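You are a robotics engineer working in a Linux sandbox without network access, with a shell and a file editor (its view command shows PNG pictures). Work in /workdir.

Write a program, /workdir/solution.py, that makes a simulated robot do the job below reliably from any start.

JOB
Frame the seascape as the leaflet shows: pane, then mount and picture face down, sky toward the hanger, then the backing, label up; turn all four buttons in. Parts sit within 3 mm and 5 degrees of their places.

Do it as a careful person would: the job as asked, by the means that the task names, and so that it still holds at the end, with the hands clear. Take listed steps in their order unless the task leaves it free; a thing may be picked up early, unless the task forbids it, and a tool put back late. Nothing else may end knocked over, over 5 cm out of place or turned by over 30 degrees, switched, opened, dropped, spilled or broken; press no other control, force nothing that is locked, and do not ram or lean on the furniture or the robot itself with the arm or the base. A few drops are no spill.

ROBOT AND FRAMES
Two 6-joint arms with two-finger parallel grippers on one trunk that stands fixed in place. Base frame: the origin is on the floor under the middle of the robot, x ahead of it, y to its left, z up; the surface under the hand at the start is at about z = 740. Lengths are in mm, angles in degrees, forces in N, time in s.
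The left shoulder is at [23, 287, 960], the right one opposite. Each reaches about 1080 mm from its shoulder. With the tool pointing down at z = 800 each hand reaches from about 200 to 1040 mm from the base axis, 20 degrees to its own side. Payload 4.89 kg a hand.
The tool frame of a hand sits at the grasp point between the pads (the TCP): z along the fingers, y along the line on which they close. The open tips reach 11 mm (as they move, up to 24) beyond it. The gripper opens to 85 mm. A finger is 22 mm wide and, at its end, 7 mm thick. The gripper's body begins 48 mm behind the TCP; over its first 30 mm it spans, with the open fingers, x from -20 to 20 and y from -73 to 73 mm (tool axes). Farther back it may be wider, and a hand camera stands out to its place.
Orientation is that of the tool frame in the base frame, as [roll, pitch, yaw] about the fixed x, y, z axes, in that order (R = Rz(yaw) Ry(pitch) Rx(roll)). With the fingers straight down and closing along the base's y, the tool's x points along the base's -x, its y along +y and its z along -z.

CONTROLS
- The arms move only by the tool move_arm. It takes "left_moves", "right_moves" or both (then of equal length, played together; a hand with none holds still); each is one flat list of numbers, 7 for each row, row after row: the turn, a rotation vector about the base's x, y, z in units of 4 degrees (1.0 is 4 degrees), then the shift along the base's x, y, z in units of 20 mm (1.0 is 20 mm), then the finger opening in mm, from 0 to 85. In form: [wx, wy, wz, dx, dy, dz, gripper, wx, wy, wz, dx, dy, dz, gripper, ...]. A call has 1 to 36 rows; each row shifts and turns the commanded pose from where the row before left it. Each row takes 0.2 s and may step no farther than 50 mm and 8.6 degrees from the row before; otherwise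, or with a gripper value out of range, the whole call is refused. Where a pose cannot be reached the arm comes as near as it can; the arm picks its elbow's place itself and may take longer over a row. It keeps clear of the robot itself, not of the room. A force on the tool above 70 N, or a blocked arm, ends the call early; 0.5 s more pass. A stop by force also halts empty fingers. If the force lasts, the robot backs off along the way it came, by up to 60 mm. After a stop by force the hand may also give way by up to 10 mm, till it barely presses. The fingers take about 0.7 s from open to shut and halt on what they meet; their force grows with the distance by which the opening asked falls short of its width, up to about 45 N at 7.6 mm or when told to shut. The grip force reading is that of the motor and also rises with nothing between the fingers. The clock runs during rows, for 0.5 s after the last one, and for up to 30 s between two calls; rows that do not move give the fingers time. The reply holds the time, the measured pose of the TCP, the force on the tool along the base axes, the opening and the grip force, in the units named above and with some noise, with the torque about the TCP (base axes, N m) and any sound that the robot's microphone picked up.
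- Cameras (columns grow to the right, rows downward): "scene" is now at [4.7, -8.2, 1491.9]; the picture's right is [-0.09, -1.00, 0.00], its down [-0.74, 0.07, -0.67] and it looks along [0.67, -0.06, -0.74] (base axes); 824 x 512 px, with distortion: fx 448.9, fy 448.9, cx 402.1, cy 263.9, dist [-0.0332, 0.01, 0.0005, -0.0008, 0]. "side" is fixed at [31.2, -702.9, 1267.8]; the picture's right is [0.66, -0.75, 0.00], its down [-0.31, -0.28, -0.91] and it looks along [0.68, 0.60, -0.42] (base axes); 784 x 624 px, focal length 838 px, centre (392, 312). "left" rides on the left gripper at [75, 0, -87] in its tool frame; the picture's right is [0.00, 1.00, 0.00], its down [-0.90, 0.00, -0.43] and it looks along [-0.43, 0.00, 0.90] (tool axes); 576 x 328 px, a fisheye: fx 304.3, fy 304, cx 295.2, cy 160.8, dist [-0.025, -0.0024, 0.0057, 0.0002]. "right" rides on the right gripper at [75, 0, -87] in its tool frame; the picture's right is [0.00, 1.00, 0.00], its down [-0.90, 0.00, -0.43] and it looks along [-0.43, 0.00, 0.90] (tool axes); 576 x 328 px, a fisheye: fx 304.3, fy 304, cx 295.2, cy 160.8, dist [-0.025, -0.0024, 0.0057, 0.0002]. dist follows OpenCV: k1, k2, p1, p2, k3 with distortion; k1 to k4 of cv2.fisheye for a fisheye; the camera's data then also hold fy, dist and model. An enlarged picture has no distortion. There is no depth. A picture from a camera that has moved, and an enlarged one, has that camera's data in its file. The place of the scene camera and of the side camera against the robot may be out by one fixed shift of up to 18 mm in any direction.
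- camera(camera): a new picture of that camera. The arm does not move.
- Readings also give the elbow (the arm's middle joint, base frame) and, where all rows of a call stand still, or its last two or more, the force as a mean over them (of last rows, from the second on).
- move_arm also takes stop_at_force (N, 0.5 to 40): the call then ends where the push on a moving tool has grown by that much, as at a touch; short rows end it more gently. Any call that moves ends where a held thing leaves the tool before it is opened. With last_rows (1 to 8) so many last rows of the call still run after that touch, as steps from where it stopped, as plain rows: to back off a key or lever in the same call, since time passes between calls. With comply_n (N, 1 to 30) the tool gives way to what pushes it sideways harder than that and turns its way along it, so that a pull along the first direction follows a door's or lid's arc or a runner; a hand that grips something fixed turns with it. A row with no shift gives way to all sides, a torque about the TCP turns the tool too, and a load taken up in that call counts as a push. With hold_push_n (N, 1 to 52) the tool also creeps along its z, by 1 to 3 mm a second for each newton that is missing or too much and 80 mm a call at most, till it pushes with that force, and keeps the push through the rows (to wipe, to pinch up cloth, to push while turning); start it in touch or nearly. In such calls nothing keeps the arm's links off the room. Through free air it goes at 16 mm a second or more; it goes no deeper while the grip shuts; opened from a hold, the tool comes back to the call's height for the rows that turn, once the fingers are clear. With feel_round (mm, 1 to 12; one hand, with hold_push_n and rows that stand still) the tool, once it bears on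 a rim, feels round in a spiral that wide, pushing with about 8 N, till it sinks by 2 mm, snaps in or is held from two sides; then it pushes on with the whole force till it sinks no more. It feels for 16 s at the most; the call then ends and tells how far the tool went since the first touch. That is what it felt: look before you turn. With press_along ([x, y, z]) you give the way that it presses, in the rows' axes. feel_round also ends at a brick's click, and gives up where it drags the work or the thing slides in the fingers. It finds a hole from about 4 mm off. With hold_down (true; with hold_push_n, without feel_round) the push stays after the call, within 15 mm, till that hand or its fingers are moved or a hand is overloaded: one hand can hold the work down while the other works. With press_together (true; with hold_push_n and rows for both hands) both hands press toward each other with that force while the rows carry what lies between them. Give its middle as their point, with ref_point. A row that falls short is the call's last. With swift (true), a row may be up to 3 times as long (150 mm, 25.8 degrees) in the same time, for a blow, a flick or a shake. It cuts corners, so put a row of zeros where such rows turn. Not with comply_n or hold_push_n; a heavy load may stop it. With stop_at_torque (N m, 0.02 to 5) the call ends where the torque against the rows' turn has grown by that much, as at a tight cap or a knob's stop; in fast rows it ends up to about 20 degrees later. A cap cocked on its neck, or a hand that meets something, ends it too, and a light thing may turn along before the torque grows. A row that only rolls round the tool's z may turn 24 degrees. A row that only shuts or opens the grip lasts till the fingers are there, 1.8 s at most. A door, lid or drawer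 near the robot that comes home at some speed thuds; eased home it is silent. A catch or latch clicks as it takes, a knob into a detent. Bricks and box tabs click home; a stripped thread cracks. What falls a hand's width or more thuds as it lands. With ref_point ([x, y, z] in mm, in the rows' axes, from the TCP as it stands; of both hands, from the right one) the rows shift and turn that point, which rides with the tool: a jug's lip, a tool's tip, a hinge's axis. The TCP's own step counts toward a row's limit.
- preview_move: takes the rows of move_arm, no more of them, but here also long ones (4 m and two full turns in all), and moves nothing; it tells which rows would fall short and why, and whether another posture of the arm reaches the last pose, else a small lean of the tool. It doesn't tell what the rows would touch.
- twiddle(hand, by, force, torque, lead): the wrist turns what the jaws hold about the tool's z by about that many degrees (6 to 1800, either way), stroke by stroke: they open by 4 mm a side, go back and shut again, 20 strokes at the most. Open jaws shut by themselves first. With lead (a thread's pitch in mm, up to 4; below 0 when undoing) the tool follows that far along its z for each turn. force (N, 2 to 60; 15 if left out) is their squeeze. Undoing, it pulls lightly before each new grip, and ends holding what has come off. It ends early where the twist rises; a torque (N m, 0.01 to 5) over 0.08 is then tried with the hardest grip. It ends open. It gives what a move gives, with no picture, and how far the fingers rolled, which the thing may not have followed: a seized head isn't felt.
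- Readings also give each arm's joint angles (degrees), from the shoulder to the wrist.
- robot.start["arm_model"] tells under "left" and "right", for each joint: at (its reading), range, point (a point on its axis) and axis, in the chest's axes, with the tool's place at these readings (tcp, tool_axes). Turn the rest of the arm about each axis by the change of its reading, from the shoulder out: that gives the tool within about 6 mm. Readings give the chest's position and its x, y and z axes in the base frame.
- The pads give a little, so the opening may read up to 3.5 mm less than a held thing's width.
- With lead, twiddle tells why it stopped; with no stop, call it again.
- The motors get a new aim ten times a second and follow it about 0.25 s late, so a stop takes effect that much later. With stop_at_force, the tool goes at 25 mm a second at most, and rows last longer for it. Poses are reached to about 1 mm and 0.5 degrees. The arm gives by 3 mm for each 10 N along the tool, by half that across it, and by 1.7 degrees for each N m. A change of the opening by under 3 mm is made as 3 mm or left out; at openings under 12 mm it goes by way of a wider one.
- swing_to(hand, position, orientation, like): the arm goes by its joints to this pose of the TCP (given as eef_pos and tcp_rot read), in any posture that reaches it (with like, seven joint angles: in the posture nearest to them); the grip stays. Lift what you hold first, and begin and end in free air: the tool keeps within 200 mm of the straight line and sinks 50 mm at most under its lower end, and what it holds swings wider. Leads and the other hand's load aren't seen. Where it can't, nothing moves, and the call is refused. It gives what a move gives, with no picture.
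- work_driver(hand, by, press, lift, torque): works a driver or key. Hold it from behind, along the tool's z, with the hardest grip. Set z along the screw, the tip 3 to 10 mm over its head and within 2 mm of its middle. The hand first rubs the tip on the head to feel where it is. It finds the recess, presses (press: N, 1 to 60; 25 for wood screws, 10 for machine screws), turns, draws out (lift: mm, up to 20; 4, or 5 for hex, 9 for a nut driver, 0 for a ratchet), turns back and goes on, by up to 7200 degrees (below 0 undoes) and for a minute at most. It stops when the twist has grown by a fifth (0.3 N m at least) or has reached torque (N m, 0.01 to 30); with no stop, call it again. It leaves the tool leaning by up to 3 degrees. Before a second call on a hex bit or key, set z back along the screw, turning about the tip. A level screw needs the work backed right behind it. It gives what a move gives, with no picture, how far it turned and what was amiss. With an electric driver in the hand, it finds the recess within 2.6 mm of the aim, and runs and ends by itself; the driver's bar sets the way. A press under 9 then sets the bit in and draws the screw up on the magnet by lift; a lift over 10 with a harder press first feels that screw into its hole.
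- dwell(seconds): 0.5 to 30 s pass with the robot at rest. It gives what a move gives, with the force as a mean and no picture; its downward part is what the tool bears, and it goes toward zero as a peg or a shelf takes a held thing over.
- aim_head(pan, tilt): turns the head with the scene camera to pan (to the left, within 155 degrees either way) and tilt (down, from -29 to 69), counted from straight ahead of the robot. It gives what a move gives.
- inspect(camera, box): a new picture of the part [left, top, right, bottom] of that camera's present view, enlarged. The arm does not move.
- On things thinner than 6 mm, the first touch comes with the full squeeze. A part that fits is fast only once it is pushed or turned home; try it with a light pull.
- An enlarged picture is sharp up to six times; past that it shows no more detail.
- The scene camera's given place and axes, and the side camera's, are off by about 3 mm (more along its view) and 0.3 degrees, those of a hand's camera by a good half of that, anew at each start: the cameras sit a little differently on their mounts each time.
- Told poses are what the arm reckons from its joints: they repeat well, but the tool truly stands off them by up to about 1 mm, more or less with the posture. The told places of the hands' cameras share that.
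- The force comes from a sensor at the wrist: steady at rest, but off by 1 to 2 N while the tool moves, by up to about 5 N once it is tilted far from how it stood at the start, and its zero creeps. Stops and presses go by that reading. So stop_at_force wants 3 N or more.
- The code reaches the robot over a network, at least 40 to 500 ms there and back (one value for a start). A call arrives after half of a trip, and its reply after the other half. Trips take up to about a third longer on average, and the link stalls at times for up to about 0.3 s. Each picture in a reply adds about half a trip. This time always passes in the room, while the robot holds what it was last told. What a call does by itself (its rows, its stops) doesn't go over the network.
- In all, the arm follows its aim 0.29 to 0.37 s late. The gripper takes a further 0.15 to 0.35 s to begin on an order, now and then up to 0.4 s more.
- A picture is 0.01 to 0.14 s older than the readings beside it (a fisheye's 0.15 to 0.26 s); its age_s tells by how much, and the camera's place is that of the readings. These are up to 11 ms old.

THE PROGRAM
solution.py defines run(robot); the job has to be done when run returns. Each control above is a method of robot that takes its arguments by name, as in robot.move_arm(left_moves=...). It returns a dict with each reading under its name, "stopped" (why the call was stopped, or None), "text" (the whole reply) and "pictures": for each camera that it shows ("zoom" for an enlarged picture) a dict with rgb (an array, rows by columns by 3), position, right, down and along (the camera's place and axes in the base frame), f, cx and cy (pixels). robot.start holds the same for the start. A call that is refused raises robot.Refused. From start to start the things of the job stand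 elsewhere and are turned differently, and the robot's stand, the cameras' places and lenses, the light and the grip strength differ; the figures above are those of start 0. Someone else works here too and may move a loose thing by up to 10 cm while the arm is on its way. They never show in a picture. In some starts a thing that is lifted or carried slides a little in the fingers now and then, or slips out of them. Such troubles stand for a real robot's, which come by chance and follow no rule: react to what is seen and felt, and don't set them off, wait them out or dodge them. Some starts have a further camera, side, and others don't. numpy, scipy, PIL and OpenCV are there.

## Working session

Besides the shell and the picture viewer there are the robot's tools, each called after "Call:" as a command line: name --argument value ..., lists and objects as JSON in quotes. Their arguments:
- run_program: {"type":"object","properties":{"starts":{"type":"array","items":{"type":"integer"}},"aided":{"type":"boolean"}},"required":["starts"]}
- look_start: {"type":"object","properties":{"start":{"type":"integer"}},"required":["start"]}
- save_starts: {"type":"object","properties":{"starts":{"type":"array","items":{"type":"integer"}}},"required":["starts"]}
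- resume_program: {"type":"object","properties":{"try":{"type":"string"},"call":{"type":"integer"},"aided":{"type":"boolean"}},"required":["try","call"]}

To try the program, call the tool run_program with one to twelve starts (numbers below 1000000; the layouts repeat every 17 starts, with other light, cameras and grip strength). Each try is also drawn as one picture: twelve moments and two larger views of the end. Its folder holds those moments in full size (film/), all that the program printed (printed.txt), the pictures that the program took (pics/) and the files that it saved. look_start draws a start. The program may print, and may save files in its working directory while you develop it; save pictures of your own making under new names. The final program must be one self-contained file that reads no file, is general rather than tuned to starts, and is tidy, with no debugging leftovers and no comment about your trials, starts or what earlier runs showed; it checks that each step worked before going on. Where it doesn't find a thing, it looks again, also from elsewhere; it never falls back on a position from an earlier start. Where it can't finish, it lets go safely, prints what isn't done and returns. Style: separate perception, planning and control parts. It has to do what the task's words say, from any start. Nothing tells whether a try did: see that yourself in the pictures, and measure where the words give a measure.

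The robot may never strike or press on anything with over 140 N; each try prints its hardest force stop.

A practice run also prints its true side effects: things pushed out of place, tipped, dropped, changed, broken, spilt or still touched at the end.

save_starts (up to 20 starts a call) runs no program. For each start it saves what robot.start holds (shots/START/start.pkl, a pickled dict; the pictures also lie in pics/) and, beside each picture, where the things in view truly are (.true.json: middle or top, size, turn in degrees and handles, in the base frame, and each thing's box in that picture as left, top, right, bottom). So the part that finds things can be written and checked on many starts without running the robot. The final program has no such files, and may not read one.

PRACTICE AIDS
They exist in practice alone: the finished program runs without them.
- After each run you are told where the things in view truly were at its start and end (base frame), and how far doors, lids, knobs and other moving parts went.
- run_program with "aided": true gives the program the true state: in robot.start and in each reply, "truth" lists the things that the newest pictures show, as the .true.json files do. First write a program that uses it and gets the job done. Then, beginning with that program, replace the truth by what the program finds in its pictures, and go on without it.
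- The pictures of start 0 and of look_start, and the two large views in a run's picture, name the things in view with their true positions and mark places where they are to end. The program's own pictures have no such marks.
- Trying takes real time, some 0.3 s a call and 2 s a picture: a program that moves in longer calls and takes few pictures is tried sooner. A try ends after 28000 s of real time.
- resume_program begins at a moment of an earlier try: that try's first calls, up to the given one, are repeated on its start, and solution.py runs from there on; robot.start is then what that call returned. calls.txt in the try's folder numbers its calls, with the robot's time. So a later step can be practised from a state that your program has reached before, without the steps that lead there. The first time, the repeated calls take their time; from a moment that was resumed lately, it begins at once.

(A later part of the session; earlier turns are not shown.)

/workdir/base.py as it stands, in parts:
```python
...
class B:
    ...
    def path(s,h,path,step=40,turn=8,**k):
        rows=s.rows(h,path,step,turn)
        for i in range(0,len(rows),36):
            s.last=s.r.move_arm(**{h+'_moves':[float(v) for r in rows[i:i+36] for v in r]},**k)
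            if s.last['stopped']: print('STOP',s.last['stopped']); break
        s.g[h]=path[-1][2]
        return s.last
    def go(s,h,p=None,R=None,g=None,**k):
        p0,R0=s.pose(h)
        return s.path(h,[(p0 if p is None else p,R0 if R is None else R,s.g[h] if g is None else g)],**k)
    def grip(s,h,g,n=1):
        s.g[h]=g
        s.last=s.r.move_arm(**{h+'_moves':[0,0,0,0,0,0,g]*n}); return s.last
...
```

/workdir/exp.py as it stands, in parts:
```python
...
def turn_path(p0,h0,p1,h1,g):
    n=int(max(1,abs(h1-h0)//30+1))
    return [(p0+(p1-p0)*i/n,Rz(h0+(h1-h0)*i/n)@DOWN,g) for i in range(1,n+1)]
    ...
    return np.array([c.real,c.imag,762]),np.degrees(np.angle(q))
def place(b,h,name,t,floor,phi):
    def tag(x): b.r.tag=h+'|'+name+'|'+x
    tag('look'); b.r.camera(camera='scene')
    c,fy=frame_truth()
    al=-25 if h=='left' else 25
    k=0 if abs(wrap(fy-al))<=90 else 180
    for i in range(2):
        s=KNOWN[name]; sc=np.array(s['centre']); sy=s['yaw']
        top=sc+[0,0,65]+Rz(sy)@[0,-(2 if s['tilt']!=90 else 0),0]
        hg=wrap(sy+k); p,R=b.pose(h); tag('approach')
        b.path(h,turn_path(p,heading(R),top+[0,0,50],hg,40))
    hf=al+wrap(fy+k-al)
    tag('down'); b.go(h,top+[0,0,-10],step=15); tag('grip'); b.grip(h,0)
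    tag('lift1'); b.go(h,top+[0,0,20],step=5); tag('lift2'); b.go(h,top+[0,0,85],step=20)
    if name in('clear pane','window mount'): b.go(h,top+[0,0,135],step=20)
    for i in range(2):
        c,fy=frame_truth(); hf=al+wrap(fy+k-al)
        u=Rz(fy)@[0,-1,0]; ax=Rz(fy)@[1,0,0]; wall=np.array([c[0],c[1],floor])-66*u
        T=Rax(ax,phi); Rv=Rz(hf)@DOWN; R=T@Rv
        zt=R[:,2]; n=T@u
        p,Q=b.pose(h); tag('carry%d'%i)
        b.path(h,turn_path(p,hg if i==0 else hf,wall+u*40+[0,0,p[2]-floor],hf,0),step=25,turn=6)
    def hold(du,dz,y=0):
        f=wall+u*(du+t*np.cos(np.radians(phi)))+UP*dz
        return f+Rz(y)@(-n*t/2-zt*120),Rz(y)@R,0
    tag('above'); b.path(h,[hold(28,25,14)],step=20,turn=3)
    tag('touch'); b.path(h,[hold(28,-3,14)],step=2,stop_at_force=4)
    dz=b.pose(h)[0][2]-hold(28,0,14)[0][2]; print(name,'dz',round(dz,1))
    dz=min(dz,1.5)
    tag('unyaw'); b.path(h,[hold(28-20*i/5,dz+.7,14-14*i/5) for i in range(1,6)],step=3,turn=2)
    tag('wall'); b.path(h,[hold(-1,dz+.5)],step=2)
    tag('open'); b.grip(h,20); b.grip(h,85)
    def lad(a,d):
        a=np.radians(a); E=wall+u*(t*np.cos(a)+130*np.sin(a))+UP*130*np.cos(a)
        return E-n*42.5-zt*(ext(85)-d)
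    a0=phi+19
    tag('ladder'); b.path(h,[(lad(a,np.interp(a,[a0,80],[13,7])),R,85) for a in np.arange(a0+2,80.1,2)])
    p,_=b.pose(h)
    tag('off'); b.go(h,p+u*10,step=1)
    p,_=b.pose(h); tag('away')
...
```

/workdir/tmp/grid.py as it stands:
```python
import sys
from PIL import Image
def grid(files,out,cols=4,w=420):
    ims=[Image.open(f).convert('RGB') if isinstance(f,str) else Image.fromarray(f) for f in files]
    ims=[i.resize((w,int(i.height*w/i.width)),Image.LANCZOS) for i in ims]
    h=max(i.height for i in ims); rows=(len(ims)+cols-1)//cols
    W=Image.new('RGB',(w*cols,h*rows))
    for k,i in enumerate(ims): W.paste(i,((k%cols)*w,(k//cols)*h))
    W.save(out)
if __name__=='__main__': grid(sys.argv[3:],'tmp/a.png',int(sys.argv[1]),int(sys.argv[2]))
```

Call:
run_program --starts '[1,3,4,7,8,10,11,13,15,17]' --aided true

```text
start 1: the program ran to its end; ended at 191 s after 81 calls; force stops 0; side effects: none; picture: runs/008_start1/film.png
truly, at the start (base frame, mm): picture frame middle [743.0, 36.0, 753.0], turned 20.0 degrees; clear pane middle [649.0, -234.0, 813.0], turned -79.0 degrees; window mount middle [662.0, 301.0, 813.0], turned -59.0 degrees; seascape middle [830.0, -241.0, 813.0], turned -103.0 degrees; backing board middle [901.0, 354.0, 813.0], turned -127.0 degrees; slotted holder middle [647.0, -235.0, 753.0], turned -79.0 degrees; slotted holder middle [828.0, -241.0, 753.0], turned -103.0 degrees; slotted holder middle [660.0, 300.0, 753.0], turned -59.0 degrees; far left turn button middle [673.0, 103.0, 766.0], turned to 0.0 degrees (shut 0.0, open 90.0); near left turn button middle [725.0, -40.0, 766.0], turned to 0.0 degrees (shut 0.0, open 90.0); far right turn button middle [753.0, 132.0, 766.0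], turned to 0.0 degrees (shut 0.0, open 90.0); near right turn button middle [805.0, -11.0, 766.0], turned to 0.0 degrees (shut 0.0, open 90.0)
truly, at the end (base frame, mm): picture frame middle [742.0, 41.0, 753.0], turned 19.0 degrees; clear pane middle [738.0, 50.0, 754.0], turned 19.0 degrees; window mount middle [739.0, 52.0, 755.0], turned 19.0 degrees; seascape middle [739.0, 52.0, 757.0], turned 19.0 degrees; backing board middle [738.0, 51.0, 760.0], turned 19.0 degrees; slotted holder middle [661.0, 300.0, 753.0], turned -59.0 degrees; slotted holder middle [647.0, -235.0, 753.0], turned -79.0 degrees
truly, parts that move: far left turn button turns from 0 (shut) to 90 (open) degrees: 0 at the start, 0 to 0 on the way, 0 at the end; near left turn button turns from 0 (shut) to 90 (open) degrees: 0 at the start, 0 to 0 on the way, 0 at the end; far right turn button turns from 0 (shut) to 90 (open) degrees: 0 at the start, 0 to 0 on the way, 0 at the end; near right turn button turns from 0 (shut) to 90 (open) degrees: 0 at the start, 0 to 0 on the way, 0 at the end
clear pane dz -0.2
window mount dz -0.5
seascape dz 0.1
backing board dz 0.4

start 3: the program ran to its end; ended at 192 s after 81 calls; force stops 0; side effects: none; picture: runs/008_start3/film.png
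truly, at the start (base frame, mm): picture frame middle [714.0, 36.0, 753.0], turned 95.0 degrees; clear pane middle [674.0, -215.0, 813.0], turned -84.0 degrees; window mount middle [776.0, 370.0, 813.0], turned -118.0 degrees; seascape middle [895.0, -258.0, 813.0], turned -92.0 degrees; backing board middle [890.0, 357.0, 813.0], turned -81.0 degrees; slotted holder middle [672.0, -215.0, 753.0], turned -84.0 degrees; far left turn button middle [631.0, -13.0, 766.0], turned to 0.0 degrees (shut 0.0, open 90.0); far right turn button middle [624.0, 72.0, 766.0], turned to 0.0 degrees (shut 0.0, open 90.0); near left turn button middle [782.0, -1.0, 766.0], turned to 0.0 degrees (shut 0.0, open 90.0); near right turn button middle [775.0, 84.0, 766.0], turned to 0.0 degrees (shut 0.0, open 90.0)
truly, at the end (base frame, mm): picture frame middle [710.0, 39.0, 753.0], turned 94.0 degrees; clear pane middle [700.0, 39.0, 754.0], turned 94.0 degrees; window mount middle [699.0, 39.0, 755.0], turned 94.0 degrees; seascape middle [699.0, 39.0, 757.0], turned 94.0 degrees; backing board middle [699.0, 39.0, 760.0], turned 94.0 degrees; slotted holder middle [774.0, 371.0, 753.0], turned -118.0 degrees; slotted holder middle [672.0, -216.0, 753.0], turned -83.0 degrees
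truly, parts that move: far left turn button turns from 0 (shut) to 90 (open) degrees: 0 at the start, 0 to 0 on the way, 0 at the end; far right turn button turns from 0 (shut) to 90 (open) degrees: 0 at the start, 0 to 0 on the way, 0 at the end; near left turn button turns from 0 (shut) to 90 (open) degrees: 0 at the start, 0 to 0 on the way, 0 at the end; near right turn button turns from 0 (shut) to 90 (open) degrees: 0 at the start, 0 to 0 on the way, 0 at the end
clear pane dz -0.6
window mount dz 6.7
seascape dz -0.2
backing board dz 4.4

start 4: the program ran to its end; ended at 185 s after 81 calls; force stops 0; side effects: none; picture: runs/008_start4/film.png
truly, at the start (base frame, mm): picture frame middle [763.0, -51.0, 753.0], turned -78.0 degrees; clear pane middle [697.0, -377.0, 813.0], turned -101.0 degrees; window mount middle [666.0, 260.0, 813.0], turned -73.0 degrees; seascape middle [898.0, -303.0, 813.0], turned -110.0 degrees; backing board middle [805.0, 270.0, 813.0], turned -86.0 degrees; slotted holder middle [696.0, -377.0, 753.0], turned -101.0 degrees; slotted holder middle [664.0, 259.0, 753.0], turned -73.0 degrees; near right turn button middle [708.0, -107.0, 766.0], turned to 0.0 degrees (shut 0.0, open 90.0); near left turn button middle [690.0, -24.0, 766.0], turned to 0.0 degrees (shut 0.0, open 90.0); slotted holder middle [896.0, -303.0, 753.0], turned -110.0 degrees; slotted holder middle [806.0, 270.0, 753.0], turned -86.0 degrees; far right turn button middle [857.0, -75.0, 766.0], turned to 0.0 degrees (shut 0.0, open 90.0)
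truly, at the end (base frame, mm): picture frame middle [766.0, -51.0, 753.0], turned -78.0 degrees; clear pane middle [776.0, -50.0, 754.0], turned -78.0 degrees; window mount middle [777.0, -49.0, 755.0], turned -78.0 degrees; seascape middle [777.0, -50.0, 757.0], turned -78.0 degrees; backing board middle [776.0, -49.0, 760.0], turned -78.0 degrees; slotted holder middle [694.0, -376.0, 753.0], turned -101.0 degrees; slotted holder middle [664.0, 259.0, 753.0], turned -73.0 degrees
truly, parts that move: near right turn button turns from 0 (shut) to 90 (open) degrees: 0 at the start, 0 to 0 on the way, 0 at the end; near left turn button turns from 0 (shut) to 90 (open) degrees: 0 at the start, 0 to 0 on the way, 0 at the end; far right turn button turns from 0 (shut) to 90 (open) degrees: 0 at the start, 0 to 0 on the way, 0 at the end; far left turn button turns from 0 (shut) to 90 (open) degrees: 0 at the start, 0 to 0 on the way, 0 at the end
clear pane dz 0.4
window mount dz 7.0
seascape dz -0.2
backing board dz -1.0

start 7: the program ran to its end; ended at 197 s after 81 calls; force stops 0; side effects: none; picture: runs/008_start7/film.png
truly, at the start (base frame, mm): picture frame middle [724.0, -63.0, 753.0], turned 151.0 degrees; clear pane middle [620.0, -352.0, 813.0], turned -99.0 degrees; window mount middle [654.0, 214.0, 813.0], turned -106.0 degrees; seascape middle [827.0, -374.0, 813.0], turned -114.0 degrees; backing board middle [795.0, 213.0, 813.0], turned -99.0 degrees; slotted holder middle [652.0, 215.0, 753.0], turned -106.0 degrees; slotted holder middle [618.0, -352.0, 753.0], turned -99.0 degrees; far right turn button middle [645.0, -118.0, 766.0], turned to 0.0 degrees (shut 0.0, open 90.0); far left turn button middle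 [720.0, -159.0, 766.0], turned to 0.0 degrees (shut 0.0, open 90.0); near right turn button middle [718.0, 15.0, 766.0], turned to 0.0 degrees (shut 0.0, open 90.0); slotted holder middle [795.0, 213.0, 753.0], turned -99.0 degrees
truly, at the end (base frame, mm): picture frame middle [723.0, -66.0, 753.0], turned 151.0 degrees; clear pane middle [622.0, -343.0, 813.0], turned -99.0 degrees; window mount middle [718.0, -76.0, 753.0], turned 151.0 degrees; seascape middle [718.0, -75.0, 755.0], turned 151.0 degrees; backing board middle [718.0, -76.0, 758.0], turned 151.0 degrees; slotted holder middle [619.0, -352.0, 753.0], turned -99.0 degrees; slotted holder middle [653.0, 214.0, 753.0], turned -106.0 degrees
truly, parts that move: far right turn button turns from 0 (shut) to 90 (open) degrees: 0 at the start, 0 to 0 on the way, 0 at the end; far left turn button turns from 0 (shut) to 90 (open) degrees: 0 at the start, 0 to 0 on the way, 0 at the end; near right turn button turns from 0 (shut) to 90 (open) degrees: 0 at the start, 0 to 0 on the way, 0 at the end; near left turn button turns from 0 (shut) to 90 (open) degrees: 0 at the start, 0 to 0 on the way, 0 at the end
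clear pane dz -3.5
window mount dz -2.9
seascape dz -1.8
backing board dz 9.5

start 8: the program ran to its end; ended at 220 s after 82 calls; force stops 0; side effects: none; picture: runs/008_start8/film.png
truly, at the start (base frame, mm): picture frame middle [710.0, -11.0, 753.0], turned 91.0 degrees; clear pane middle [585.0, -323.0, 813.0], turned -112.0 degrees; window mount middle [665.0, 282.0, 813.0], turned -116.0 degrees; seascape middle [829.0, -309.0, 813.0], turned -119.0 degrees; backing board middle [794.0, 311.0, 813.0], turned -105.0 degrees; slotted holder middle [584.0, -322.0, 753.0], turned -112.0 degrees; slotted holder middle [827.0, -308.0, 753.0], turned -119.0 degrees; slotted holder middle [664.0, 282.0, 753.0], turned -116.0 degrees; slotted holder middle [794.0, 311.0, 753.0], turned -105.0 degrees; far left turn button middle [625.0, -55.0, 766.0], turned to 0.0 degrees (shut 0.0, open 90.0); near left turn button middle [777.0, -52.0, 766.0], turned to 0.0 degrees (shut 0.0, open 90.0); far right turn button middle [623.0, 30.0, 766.0], turned to 0.0 degrees (shut 0.0, open 90.0); near right turn button middle [775.0, 33.0, 766.0], turned to 0.0 degrees (shut 0.0, open 90.0)
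truly, at the end (base frame, mm): picture frame middle [708.0, -12.0, 753.0], turned 91.0 degrees; clear pane middle [697.0, -11.0, 754.0], turned 91.0 degrees; window mount middle [697.0, -13.0, 755.0], turned 91.0 degrees; seascape middle [697.0, -12.0, 757.0], turned 91.0 degrees; backing board middle [697.0, -13.0, 760.0], turned 91.0 degrees; slotted holder middle [583.0, -322.0, 753.0], turned -112.0 degrees; slotted holder middle [664.0, 282.0, 753.0], turned -116.0 degrees
truly, parts that move: far left turn button turns from 0 (shut) to 90 (open) degrees: 0 at the start, 0 to 0 on the way, 0 at the end; near left turn button turns from 0 (shut) to 90 (open) degrees: 0 at the start, 0 to 0 on the way, 0 at the end; far right turn button turns from 0 (shut) to 90 (open) degrees: 0 at the start, 0 to 0 on the way, 0 at the end; near right turn button turns from 0 (shut) to 90 (open) degrees: 0 at the start, 0 to 0 on the way, 0 at the end
clear pane dz -0.8
window mount dz -0.0
seascape dz 0.1
backing board dz 0.2

start 10: the program ran to its end; ended at 207 s after 81 calls; force stops 0; side effects: none; picture: runs/008_start10/film.png
truly, at the start (base frame, mm): picture frame middle [686.0, 116.0, 753.0], turned -175.0 degrees; clear pane middle [596.0, -106.0, 813.0], turned -100.0 degrees; window mount middle [573.0, 363.0, 813.0], turned -79.0 degrees; seascape middle [737.0, -196.0, 813.0], turned -117.0 degrees; backing board middle [704.0, 339.0, 813.0], turned -81.0 degrees; slotted holder middle [595.0, -106.0, 753.0], turned -100.0 degrees; slotted holder middle [572.0, 363.0, 753.0], turned -79.0 degrees; far right turn button middle [651.0, 26.0, 766.0], turned to 0.0 degrees (shut 0.0, open 90.0); slotted holder middle [704.0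, 339.0, 753.0], turned -81.0 degrees; near right turn button middle [638.0, 177.0, 766.0], turned to 0.0 degrees (shut 0.0, open 90.0); near left turn button middle [723.0, 184.0, 766.0], turned to 0.0 degrees (shut 0.0, open 90.0); far left turn button middle [736.0, 33.0, 766.0], turned to 0.0 degrees (shut 0.0, open 90.0); slotted holder middle [735.0, -195.0, 753.0], turned -117.0 degrees; leaflet middle [972.0, 101.0, 873.0], turned -91.0 degrees
truly, at the end (base frame, mm): picture frame middle [684.0, 112.0, 753.0], turned -175.0 degrees; clear pane middle [685.0, 101.0, 754.0], turned -175.0 degrees; window mount middle [685.0, 101.0, 755.0], turned -175.0 degrees; seascape middle [685.0, 101.0, 757.0], turned -175.0 degrees; backing board middle [685.0, 101.0, 760.0], turned -175.0 degrees; slotted holder middle [572.0, 363.0, 753.0], turned -79.0 degrees; slotted holder middle [704.0, 339.0, 753.0], turned -81.0 degrees; near right turn button middle [637.0, 174.0, 766.0], turned to 0.0 degrees (shut 0.0, open 90.0)
truly, parts that move: far right turn button turns from 0 (shut) to 90 (open) degrees: 0 at the start, 0 to 0 on the way, 0 at the end; near right turn button turns from 0 (shut) to 90 (open) degrees: 0 at the start, 0 to 0 on the way, 0 at the end; near left turn button turns from 0 (shut) to 90 (open) degrees: 0 at the start, 0 to 0 on the way, 0 at the end; far left turn button turns from 0 (shut) to 90 (open) degrees: 0 at the start, 0 to 0 on the way, 0 at the end
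clear pane dz -0.1
window mount dz -1.0
seascape dz -0.2
backing board dz 0.2

start 11: the program ran to its end; ended at 203 s after 81 calls; force stops 0; side effects: none; picture: runs/008_start11/film.png
truly, at the start (base frame, mm): picture frame middle [698.0, 40.0, 753.0], turned 165.0 degrees; clear pane middle [572.0, -223.0, 813.0], turned -99.0 degrees; window mount middle [641.0, 378.0, 813.0], turned -52.0 degrees; seascape middle [729.0, -249.0, 813.0], turned -99.0 degrees; backing board middle [800.0, 371.0, 813.0], turned -104.0 degrees; slotted holder middle [639.0, 377.0, 753.0], turned -52.0 degrees; slotted holder middle [571.0, -223.0, 753.0], turned -99.0 degrees; slotted holder middle [800.0, 371.0, 753.0], turned -104.0 degrees; far right turn button middle [634.0, -33.0, 766.0], turned to 0.0 degrees (shut 0.0, open 90.0); near right turn button middle [675.0, 114.0, 766.0], turned to 0.0 degrees (shut 0.0, open 90.0); slotted holder middle [727.0, -249.0, 753.0], turned -99.0 degrees; far left turn button middle [716.0, -55.0, 766.0], turned to 0.0 degrees (shut 0.0, open 90.0); near left turn button middle [757.0, 91.0, 766.0], turned to 0.0 degrees (shut 0.0, open 90.0)
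truly, at the end (base frame, mm): picture frame middle [697.0, 36.0, 753.0], turned 164.0 degrees; clear pane middle [693.0, 25.0, 754.0], turned 164.0 degrees; window mount middle [694.0, 25.0, 755.0], turned 164.0 degrees; seascape middle [694.0, 25.0, 757.0], turned 164.0 degrees; backing board middle [693.0, 25.0, 760.0], turned 164.0 degrees; slotted holder middle [639.0, 376.0, 753.0], turned -52.0 degrees; slotted holder middle [570.0, -223.0, 753.0], turned -99.0 degrees
truly, parts that move: far right turn button turns from 0 (shut) to 90 (open) degrees: 0 at the start, 0 to 0 on the way, 0 at the end; near right turn button turns from 0 (shut) to 90 (open) degrees: 0 at the start, 0 to 0 on the way, 0 at the end; far left turn button turns from 0 (shut) to 90 (open) degrees: 0 at the start, 0 to 0 on the way, 0 at the end; near left turn button turns from 0 (shut) to 90 (open) degrees: 0 at the start, 0 to 0 on the way, 0 at the end
clear pane dz -0.4
window mount dz -0.0
seascape dz -0.3
backing board dz -0.1

start 13: the program ran to its end; ended at 186 s after 81 calls; force stops 0; side effects: frame pane on the floor; picture: runs/008_start13/film.png
truly, at the start (base frame, mm): picture frame middle [676.0, -70.0, 753.0], turned -14.0 degrees; clear pane middle [590.0, -325.0, 813.0], turned -72.0 degrees; window mount middle [598.0, 219.0, 813.0], turned -113.0 degrees; seascape middle [734.0, -313.0, 813.0], turned -66.0 degrees; backing board middle [710.0, 284.0, 813.0], turned -90.0 degrees; slotted holder middle [732.0, -314.0, 753.0], turned -66.0 degrees; slotted holder middle [588.0, -325.0, 753.0], turned -72.0 degrees; slotted holder middle [596.0, 219.0, 753.0], turned -113.0 degrees; near right turn button middle [701.0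, -144.0, 766.0], turned to 0.0 degrees (shut 0.0, open 90.0); near left turn button middle [618.0, -123.0, 766.0], turned to 0.0 degrees (shut 0.0, open 90.0); far left turn button middle [656.0, 24.0, 766.0], turned to 0.0 degrees (shut 0.0, open 90.0); slotted holder middle [710.0, 284.0, 753.0], turned -90.0 degrees; far right turn button middle [738.0, 3.0, 766.0], turned to 0.0 degrees (shut 0.0, open 90.0)
truly, at the end (base frame, mm): picture frame middle [678.0, -68.0, 753.0], turned -14.0 degrees; clear pane middle [279.0, -311.0, 1.0], turned -159.0 degrees; window mount middle [681.0, -57.0, 753.0], turned -14.0 degrees; seascape middle [681.0, -57.0, 755.0], turned -14.0 degrees; backing board middle [681.0, -57.0, 758.0], turned -14.0 degrees; slotted holder middle [589.0, -325.0, 753.0], turned -72.0 degrees; slotted holder middle [596.0, 219.0, 753.0], turned -113.0 degrees; slotted holder middle [733.0, -314.0, 753.0], turned -66.0 degrees; slotted holder middle [710.0, 284.0, 753.0], turned -90.0 degrees
truly, parts that move: near right turn button turns from 0 (shut) to 90 (open) degrees: 0 at the start, 0 to 0 on the way, 0 at the end; near left turn button turns from 0 (shut) to 90 (open) degrees: 0 at the start, 0 to 0 on the way, 0 at the end; far left turn button turns from 0 (shut) to 90 (open) degrees: 0 at the start, 0 to 0 on the way, 0 at the end; far right turn button turns from 0 (shut) to 90 (open) degrees: 0 at the start, 0 to 0 on the way, 0 at the end
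clear pane dz -3.2
window mount dz 5.8
seascape dz -1.7
backing board dz 19.3

start 15: the program ran to its end; ended at 190 s after 81 calls; force stops 0; side effects: none; picture: runs/008_start15/film.png
truly, at the start (base frame, mm): picture frame middle [656.0, 6.0, 753.0], turned -21.0 degrees; clear pane middle [606.0, -270.0, 813.0], turned -71.0 degrees; window mount middle [572.0, 315.0, 813.0], turned -119.0 degrees; seascape middle [752.0, -268.0, 813.0], turned -102.0 degrees; backing board middle [723.0, 254.0, 813.0], turned -116.0 degrees; slotted holder middle [604.0, -271.0, 753.0], turned -71.0 degrees; near right turn button middle [673.0, -70.0, 766.0], turned to 0.0 degrees (shut 0.0, open 90.0); slotted holder middle [750.0, -268.0, 753.0], turned -102.0 degrees; near left turn button middle [593.0, -40.0, 766.0], turned to 0.0 degrees (shut 0.0, open 90.0); far left turn button middle [647.0, 102.0, 766.0], turned to 0.0 degrees (shut 0.0, open 90.0); slotted holder middle [571.0, 316.0, 753.0], turned -119.0 degrees; slotted holder middle [723.0, 253.0, 753.0], turned -116.0 degrees; far right turn button middle [727.0, 72.0, 766.0], turned to 0.0 degrees (shut 0.0, open 90.0); leaflet middle [985.0, 14.0, 873.0], turned -109.0 degrees
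truly, at the end (base frame, mm): picture frame middle [657.0, 9.0, 753.0], turned -21.0 degrees; clear pane middle [662.0, 19.0, 754.0], turned -21.0 degrees; window mount middle [598.0, 382.0, 824.0], turned -119.0 degrees; seascape middle [662.0, 19.0, 756.0], turned -21.0 degrees; backing board middle [662.0, 19.0, 758.0], turned -21.0 degrees; slotted holder middle [571.0, 316.0, 753.0], turned -119.0 degrees; slotted holder middle [604.0, -271.0, 753.0], turned -71.0 degrees; slotted holder middle [724.0, 253.0, 753.0], turned -116.0 degrees
truly, parts that move: near right turn button turns from 0 (shut) to 90 (open) degrees: 0 at the start, 0 to 0 on the way, 0 at the end; near left turn button turns from 0 (shut) to 90 (open) degrees: 0 at the start, 0 to 0 on the way, 0 at the end; far left turn button turns from 0 (shut) to 90 (open) degrees: 0 at the start, 0 to 0 on the way, 0 at the end; far right turn button turns from 0 (shut) to 90 (open) degrees: 0 at the start, 0 to 0 on the way, 0 at the end
clear pane dz -0.1
window mount dz -3.3
seascape dz -1.5
backing board dz 3.6

start 17: the program ran to its end; ended at 203 s after 81 calls; force stops 0; side effects: none; picture: runs/008_start17/film.png
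truly, at the start (base frame, mm): picture frame middle [612.0, -68.0, 753.0], turned -8.0 degrees; clear pane middle [521.0, -364.0, 813.0], turned -113.0 degrees; window mount middle [541.0, 170.0, 813.0], turned -111.0 degrees; seascape middle [771.0, -364.0, 813.0], turned -58.0 degrees; backing board middle [653.0, 205.0, 813.0], turned -101.0 degrees; slotted holder middle [519.0, -364.0, 753.0], turned -113.0 degrees; near right turn button middle [645.0, -138.0, 766.0], turned to 0.0 degrees (shut 0.0, open 90.0); slotted holder middle [769.0, -365.0, 753.0], turned -58.0 degrees; near left turn button middle [560.0, -126.0, 766.0], turned to 0.0 degrees (shut 0.0, open 90.0); slotted holder middle [653.0, 205.0, 753.0], turned -101.0 degrees; slotted holder middle [539.0, 171.0, 753.0], turned -111.0 degrees; far right turn button middle [666.0, 12.0, 766.0], turned to 0.0 degrees (shut 0.0, open 90.0); far left turn button middle [582.0, 24.0, 766.0], turned to 0.0 degrees (shut 0.0, open 90.0); leaflet middle [937.0, -54.0, 873.0], turned -92.0 degrees
truly, at the end (base frame, mm): picture frame middle [613.0, -64.0, 753.0], turned -8.0 degrees; clear pane middle [614.0, -54.0, 754.0], turned -8.0 degrees; window mount middle [615.0, -52.0, 755.0], turned -8.0 degrees; seascape middle [614.0, -53.0, 757.0], turned -8.0 degrees; backing board middle [615.0, -53.0, 760.0], turned -8.0 degrees; slotted holder middle [519.0, -364.0, 753.0], turned -113.0 degrees; slotted holder middle [540.0, 171.0, 753.0], turned -111.0 degrees; slotted holder middle [769.0, -365.0, 753.0], turned -58.0 degrees; slotted holder middle [653.0, 205.0, 753.0], turned -101.0 degrees
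truly, parts that move: near right turn button turns from 0 (shut) to 90 (open) degrees: 0 at the start, 0 to 0 on the way, 0 at the end; near left turn button turns from 0 (shut) to 90 (open) degrees: 0 at the start, 0 to 0 on the way, 0 at the end; far right turn button turns from 0 (shut) to 90 (open) degrees: 0 at the start, 0 to 0 on the way, 0 at the end; far left turn button turns from 0 (shut) to 90 (open) degrees: 0 at the start, 0 to 0 on the way, 0 at the end
clear pane dz 0.0
window mount dz -0.3
seascape dz 0.4
backing board dz 0.7
```

```bash
cd /workdir; cat > tmp/slips.py <<'EOF'
import json,sys,numpy as np
from scipy.spatial.transform import Rotation as Rot
for d in sys.argv[1:]:
    print('==',d); prev=None; pk={}
    for i,l in enumerate(open(d+'/log.jsonl')):
        e=json.loads(l); r=e['r']
        if '|' not in e['tag']: continue
        h,name,tag=e['tag'].split('|')
        for x in r.get('truth',[]):
            if x['name'] in('picture frame','clear pane','window mount','seascape','backing board') :
                if x['name'] in pk and (x['name']!=name or tag in('look','approach','down')) and np.linalg.norm(np.subtract(x['centre'],pk[x['name']]))>8: print('   MOVED',i,e['tag'],x['name'],pk[x['name']],x['centre'])
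                pk[x['name']]=x['centre']
        if tag not in('grip','lift1','lift2','carry0','carry1','above','touch','unyaw','wall') or h+'_eef_pos' not in r: continue
        t=[x for x in r.get('truth',[]) if x['name']==name]
        if not t: continue
        t=t[0]; R=Rot.from_euler('xyz',r[h+'_tcp_rot'],degrees=True).as_matrix(); loc=R.T@(np.array(t['centre'])-r[h+'_eef_pos'])
        if tag=='grip': prev=loc; g=r[h+'_finger_force']
        if prev is not None and (np.linalg.norm(loc-prev)>1.8):
            print('  ',i,r['time'],name,tag,'tcp',r[h+'_eef_pos'],'loc',loc.round(0),'yaw',t['yaw'],'tilt',t['tilt'],t['foot_top_z'],'gap',r[h+'_finger_gap'],r[h+'_finger_force'],(r['stopped'] or '')[:150],[l for l in r['text'].split('\n') if 'sound' in l or 'heard' in l])
            prev=loc if np.linalg.norm(loc-[0,0,55])<40 and r[h+'_finger_gap']>.7 else None
    print('   grip force',g)
EOF
python3 tmp/slips.py runs/008_start*
```

```text
== runs/008_start1
   53 121.3 seascape touch tcp [738.3, 65.7, 874.9] loc [ 0. -1. 56.] yaw 33.0 tilt 80 [756.0, 885.0] gap 2.2 38.7 stopped in row 15 (right hand): the force on the tool changed by as much as was asked; the commanded pose now lies on the row's line, as far along as  []
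   grip force 40.4
== runs/008_start10
   grip force 37.6
== runs/008_start11
   grip force 54.0
== runs/008_start13
   9 15.1 clear pane lift2 tcp [587.9, -325.2, 962.8] loc [  12. -105.  220.] yaw -72.0 tilt 28 [698.0, 787.0] gap 0.0 38.1 stopped in row 4 (right hand): the held thing left the tool; the commanded pose is now the measured one []
   31 66.0 window mount carry0 tcp [686.1, -34.4, 1013.0] loc [-0. -1. 60.] yaw -14.0 tilt 90 [887.0, 1019.0] gap 1.6 39.2  []
   33 69.0 window mount above tcp [687.2, -44.0, 899.4] loc [-1. -0. 63.] yaw 0.0 tilt 80 [773.0, 901.0] gap 1.6 39.7  []
   67 150.6 backing board lift1 tcp [710.4, 284.5, 897.1] loc [ 0.  0. 76.] yaw -90.0 tilt 90 [756.0, 886.0] gap 2.7 41.8  []
   74 167.1 backing board wall tcp [692.4, -16.0, 883.7] loc [ 2. -1. 63.] yaw -14.0 tilt 82 [756.0, 885.0] gap 3.2 42.0  []
   grip force 41.3
== runs/008_start15
   30 64.6 window mount lift2 tcp [570.5, 316.0, 1013.4] loc [ 71.  -7. 189.] yaw -119.0 tilt 83 [740.0, 907.0] gap 0.0 33.2 stopped in row 3 (left hand): the held thing left the tool; the commanded pose is now the measured one ['heard: thud']
   69 160.7 backing board carry0 tcp [670.8, 42.2, 962.6] loc [ 1. -0. 60.] yaw -22.0 tilt 90 [837.0, 968.0] gap 2.6 41.5  []
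   grip force 41.5
== runs/008_start17
   grip force 53.4
== runs/008_start3
   11 22.7 clear pane carry0 tcp [677.9, 33.5, 1012.2] loc [-2.  1. 55.] yaw 95.0 tilt 90 [892.0, 1023.0] gap 2.0 39.4  []
   31 68.8 window mount carry0 tcp [676.6, 32.7, 1013.1] loc [ 0. -0. 62.] yaw 95.0 tilt 90 [886.0, 1017.0] gap 1.7 38.4  []
   36 79.3 window mount wall tcp [659.4, 32.7, 880.7] loc [-0.  2. 62.] yaw 94.0 tilt 83 [755.0, 884.0] gap 2.0 38.6  []
   50 117.1 seascape carry0 tcp [676.3, 35.4, 962.6] loc [-3.  1. 56.] yaw 94.0 tilt 90 [842.0, 973.0] gap 2.0 38.9  []
   69 164.7 backing board carry0 tcp [673.0, 35.6, 963.1] loc [ 0. -0. 59.] yaw 95.0 tilt 90 [839.0, 969.0] gap 2.8 40.7  []
   grip force 40.8
== runs/008_start4
   30 62.2 window mount lift2 tcp [663.4, 259.1, 1013.1] loc [ 0. -0. 59.] yaw -73.0 tilt 90 [889.0, 1019.0] gap 1.2 48.8  []
   33 68.9 window mount above tcp [794.4, -50.6, 898.7] loc [ 1.  0. 62.] yaw -64.0 tilt 80 [773.0, 903.0] gap 1.6 49.2  []
   grip force 51.7
== runs/008_start7
   8 15.2 clear pane lift1 tcp [618.2, -351.5, 898.0] loc [-0. -0. 66.] yaw -99.0 tilt 90 [767.0, 897.0] gap 2.0 38.3  []
   9 16.8 clear pane lift2 tcp [617.9, -351.2, 962.4] loc [ -8.  -2. 149.] yaw -99.0 tilt 91 [748.0, 878.0] gap 0.0 32.9 stopped in row 4 (right hand): the held thing left the tool; the commanded pose is now the measured one []
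   50 118.0 seascape carry0 tcp [706.7, -96.1, 963.0] loc [ 2.  1. 55.] yaw 151.0 tilt 90 [842.0, 973.0] gap 2.0 37.6  []
   67 159.2 backing board lift1 tcp [795.1, 212.1, 897.7] loc [-0.  0. 67.] yaw -99.0 tilt 90 [766.0, 896.0] gap 2.9 38.7  []
   grip force 38.8
== runs/008_start8
   31 82.8 window mount carry0 tcp [672.3, -11.0, 1013.5] loc [-2.  1. 55.] yaw 91.0 tilt 90 [893.0, 1024.0] gap 1.2 45.1  []
   70 188.3 backing board carry0 tcp [671.4, -12.6, 963.4] loc [-2.  1. 55.] yaw 91.0 tilt 90 [843.0, 974.0] gap 2.8 47.2  []
   grip force 47.7
```

```bash
cd /workdir; cp exp.py exp_slip.py; python3 - <<'EOF'
s=open('exp.py').read()
s=s.replace("def place(b,h,name,t,floor,phi):","def place(b,h,name,t,floor,phi):\n    D=26 if 'mount' in name else 36")
s=s.replace("tag('down'); b.go(h,top+[0,0,-10],step=15); tag('grip'); b.grip(h,0)","tag('down'); b.go(h,top+[0,0,-D],step=15,stop_at_force=5); tag('grip'); b.grip(h,0); b.r.camera(camera=h)")
s=s.replace("""tag('lift1'); b.go(h,top+[0,0,20],step=5); tag('lift2'); b.go(h,top+[0,0,85],step=20)
    if name in('clear pane','window mount'): b.go(h,top+[0,0,135],step=20)""","""tag('lift1'); b.go(h,top+[0,0,32-D],step=5)""")
s=s.replace("b.path(h,turn_path(p,hg if i==0 else hf,wall+u*40+[0,0,p[2]-floor],hf,0),step=25,turn=6)","b.path(h,turn_path(p,hg,wall+u*60+[0,0,p[2]-floor],hf if i else hg,0),step=15,turn=6)")
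s=s.replace("(-n*t/2-zt*120)","(-n*t/2-zt*(130-D))")
s=s.replace("tag('touch'); b.path","b.r.camera(camera=h); tag('touch'); b.path")
s=s.replace("    dz=min(dz,1.5)\n","")
s=s.replace("tag('open'); b.grip(h,20); b.grip(h,85)","tag('open'); b.grip(h,16); b.go(h,wall+u*t-n*t/2-zt*120,R,step=5); b.grip(h,85)")
open('exp.py','w').write(s)
EOF
cat base.py exp.py | sed "s/print('STOP',s.last\['stopped'\]); //" > solution.py; sed -i 's/np.linalg.norm(loc-\[0,0,55\])<40/np.linalg.norm(loc-[0,0,45])<50/; s/>1.8)/>2.6)/' tmp/slips.py
```

```text
(no output)
```

Call:
run_program --starts '[7,13,15]' --aided true

```text
start 7: the program ran to its end; ended at 224 s after 87 calls; force stops 0; side effects: none; picture: runs/009_start7/film.png
truly, at the start (base frame, mm): picture frame middle [724.0, -63.0, 753.0], turned 151.0 degrees; clear pane middle [620.0, -352.0, 813.0], turned -99.0 degrees; window mount middle [654.0, 214.0, 813.0], turned -106.0 degrees; seascape middle [827.0, -374.0, 813.0], turned -114.0 degrees; backing board middle [795.0, 213.0, 813.0], turned -99.0 degrees; slotted holder middle [652.0, 215.0, 753.0], turned -106.0 degrees; slotted holder middle [618.0, -352.0, 753.0], turned -99.0 degrees; far right turn button middle [645.0, -118.0, 766.0], turned to 0.0 degrees (shut 0.0, open 90.0); far left turn button middle [720.0, -159.0, 766.0], turned to 0.0 degrees (shut 0.0, open 90.0); near right turn button middle [718.0, 15.0, 766.0], turned to 0.0 degrees (shut 0.0, open 90.0); slotted holder middle [795.0, 213.0, 753.0], turned -99.0 degrees
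truly, at the end (base frame, mm): picture frame middle [722.0, -65.0, 753.0], turned 151.0 degrees; clear pane middle [717.0, -75.0, 754.0], turned 151.0 degrees; window mount middle [716.0, -75.0, 755.0], turned 151.0 degrees; seascape middle [716.0, -75.0, 757.0], turned 151.0 degrees; backing board middle [716.0, -74.0, 760.0], turned 151.0 degrees; slotted holder middle [618.0, -352.0, 753.0], turned -99.0 degrees; slotted holder middle [652.0, 215.0, 753.0], turned -106.0 degrees
truly, parts that move: far right turn button turns from 0 (shut) to 90 (open) degrees: 0 at the start, 0 to 0 on the way, 0 at the end; far left turn button turns from 0 (shut) to 90 (open) degrees: 0 at the start, 0 to 0 on the way, 0 at the end; near right turn button turns from 0 (shut) to 90 (open) degrees: 0 at the start, 0 to 0 on the way, 0 at the end; near left turn button turns from 0 (shut) to 90 (open) degrees: 0 at the start, 0 to 0 on the way, 0 at the end
clear pane dz 0.9
window mount dz -0.7
seascape dz 4.2
backing board dz 0.7

start 13: the program ran to its end; ended at 205 s after 87 calls; force stops 0; side effects: none; picture: runs/009_start13/film.png
truly, at the start (base frame, mm): picture frame middle [676.0, -70.0, 753.0], turned -14.0 degrees; clear pane middle [590.0, -325.0, 813.0], turned -72.0 degrees; window mount middle [598.0, 219.0, 813.0], turned -113.0 degrees; seascape middle [734.0, -313.0, 813.0], turned -66.0 degrees; backing board middle [710.0, 284.0, 813.0], turned -90.0 degrees; slotted holder middle [732.0, -314.0, 753.0], turned -66.0 degrees; slotted holder middle [588.0, -325.0, 753.0], turned -72.0 degrees; slotted holder middle [596.0, 219.0, 753.0], turned -113.0 degrees; near right turn button middle [701.0, -144.0, 766.0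], turned to 0.0 degrees (shut 0.0, open 90.0); near left turn button middle [618.0, -123.0, 766.0], turned to 0.0 degrees (shut 0.0, open 90.0); far left turn button middle [656.0, 24.0, 766.0], turned to 0.0 degrees (shut 0.0, open 90.0); slotted holder middle [710.0, 284.0, 753.0], turned -90.0 degrees; far right turn button middle [738.0, 3.0, 766.0], turned to 0.0 degrees (shut 0.0, open 90.0)
truly, at the end (base frame, mm): picture frame middle [677.0, -64.0, 753.0], turned -13.0 degrees; clear pane middle [679.0, -53.0, 754.0], turned -14.0 degrees; window mount middle [675.0, -52.0, 759.0], turned -13.0 degrees; seascape middle [678.0, -53.0, 761.0], turned -14.0 degrees; backing board middle [678.0, -53.0, 763.0], turned -14.0 degrees; slotted holder middle [589.0, -325.0, 753.0], turned -72.0 degrees; slotted holder middle [596.0, 219.0, 753.0], turned -113.0 degrees; slotted holder middle [733.0, -313.0, 753.0], turned -66.0 degrees; slotted holder middle [710.0, 284.0, 753.0], turned -90.0 degrees
truly, parts that move: near right turn button turns from 0 (shut) to 90 (open) degrees: 0 at the start, 0 to 0 on the way, 0 at the end; near left turn button turns from 0 (shut) to 90 (open) degrees: 0 at the start, 0 to 0 on the way, 0 at the end; far left turn button turns from 0 (shut) to 90 (open) degrees: 0 at the start, 0 to 0 on the way, 0 at the end; far right turn button turns from 0 (shut) to 90 (open) degrees: 0 at the start, 0 to 0 on the way, 0 at the end
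clear pane dz 0.2
window mount dz 11.4
seascape dz 6.9
backing board dz 10.1

start 15: the program ran to its end; ended at 215 s after 87 calls; force stops 0; side effects: none; picture: runs/009_start15/film.png
truly, at the start (base frame, mm): picture frame middle [656.0, 6.0, 753.0], turned -21.0 degrees; clear pane middle [606.0, -270.0, 813.0], turned -71.0 degrees; window mount middle [572.0, 315.0, 813.0], turned -119.0 degrees; seascape middle [752.0, -268.0, 813.0], turned -102.0 degrees; backing board middle [723.0, 254.0, 813.0], turned -116.0 degrees; slotted holder middle [604.0, -271.0, 753.0], turned -71.0 degrees; near right turn button middle [673.0, -70.0, 766.0], turned to 0.0 degrees (shut 0.0, open 90.0); slotted holder middle [750.0, -268.0, 753.0], turned -102.0 degrees; near left turn button middle [593.0, -40.0, 766.0], turned to 0.0 degrees (shut 0.0, open 90.0); far left turn button middle [647.0, 102.0, 766.0], turned to 0.0 degrees (shut 0.0, open 90.0); slotted holder middle [571.0, 316.0, 753.0], turned -119.0 degrees; slotted holder middle [723.0, 253.0, 753.0], turned -116.0 degrees; far right turn button middle [727.0, 72.0, 766.0], turned to 0.0 degrees (shut 0.0, open 90.0); leaflet middle [985.0, 14.0, 873.0], turned -109.0 degrees
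truly, at the end (base frame, mm): picture frame middle [658.0, 9.0, 753.0], turned -21.0 degrees; clear pane middle [662.0, 19.0, 754.0], turned -21.0 degrees; window mount middle [662.0, 20.0, 755.0], turned -21.0 degrees; seascape middle [662.0, 20.0, 757.0], turned -21.0 degrees; backing board middle [662.0, 20.0, 760.0], turned -21.0 degrees; slotted holder middle [571.0, 316.0, 753.0], turned -119.0 degrees; slotted holder middle [604.0, -271.0, 753.0], turned -71.0 degrees; slotted holder middle [725.0, 252.0, 753.0], turned -115.0 degrees
truly, parts that move: near right turn button turns from 0 (shut) to 90 (open) degrees: 0 at the start, 0 to 0 on the way, 0 at the end; near left turn button turns from 0 (shut) to 90 (open) degrees: 0 at the start, 0 to 0 on the way, 0 at the end; far left turn button turns from 0 (shut) to 90 (open) degrees: 0 at the start, 0 to 0 on the way, 0 at the end; far right turn button turns from 0 (shut) to 90 (open) degrees: 0 at the start, 0 to 0 on the way, 0 at the end
clear pane dz -0.2
window mount dz 0.2
seascape dz -0.4
backing board dz -0.5
```

```bash
cd /workdir; python3 tmp/slips.py runs/009_start*
```

```text
== runs/009_start13
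   31 71.0 window mount carry0 tcp [679.1, -52.0, 884.0] loc [ 3.  0. 45.] yaw -113.0 tilt 90 [769.0, 909.0] gap 1.1 38.6  []
   57 131.3 seascape unyaw tcp [688.3, -16.5, 856.7] loc [-1.  0. 33.] yaw -13.0 tilt 80 [756.0, 892.0] gap 1.9 40.1  []
   77 180.2 backing board touch tcp [688.4, -34.8, 860.9] loc [-0.  0. 32.] yaw 1.0 tilt 80 [763.0, 894.0] gap 2.7 41.7 stopped in row 11 (left hand): the force on the tool changed by as much as was asked; the commanded pose now lies on the row's line, as far along as t []
   grip force 41.8
== runs/009_start15
   grip force 41.1
== runs/009_start7
   52 132.9 seascape carry0 tcp [715.6, -79.1, 874.6] loc [ 1.  0. 34.] yaw -114.0 tilt 90 [776.0, 906.0] gap 2.0 37.7  []
   grip force 38.6
```

```bash
cd /workdir; ls runs/009_start13/pics | grep png | tr '\n' ' '; python3 tmp/grid.py 3 540 $(ls runs/009_start13/pics/*_right.png runs/009_start13/pics/*_left.png | grep -v 000_ | sort | head -6)
```

```text
000_left.png 000_right.png 000_scene.png 000_side.png 003_scene.png 009_right.png 015_right.png 030_scene.png 037_left.png 044_left.png 059_scene.png 065_right.png 071_right.png 086_scene.png 092_left.png 098_left.png 111_scene.png 
```

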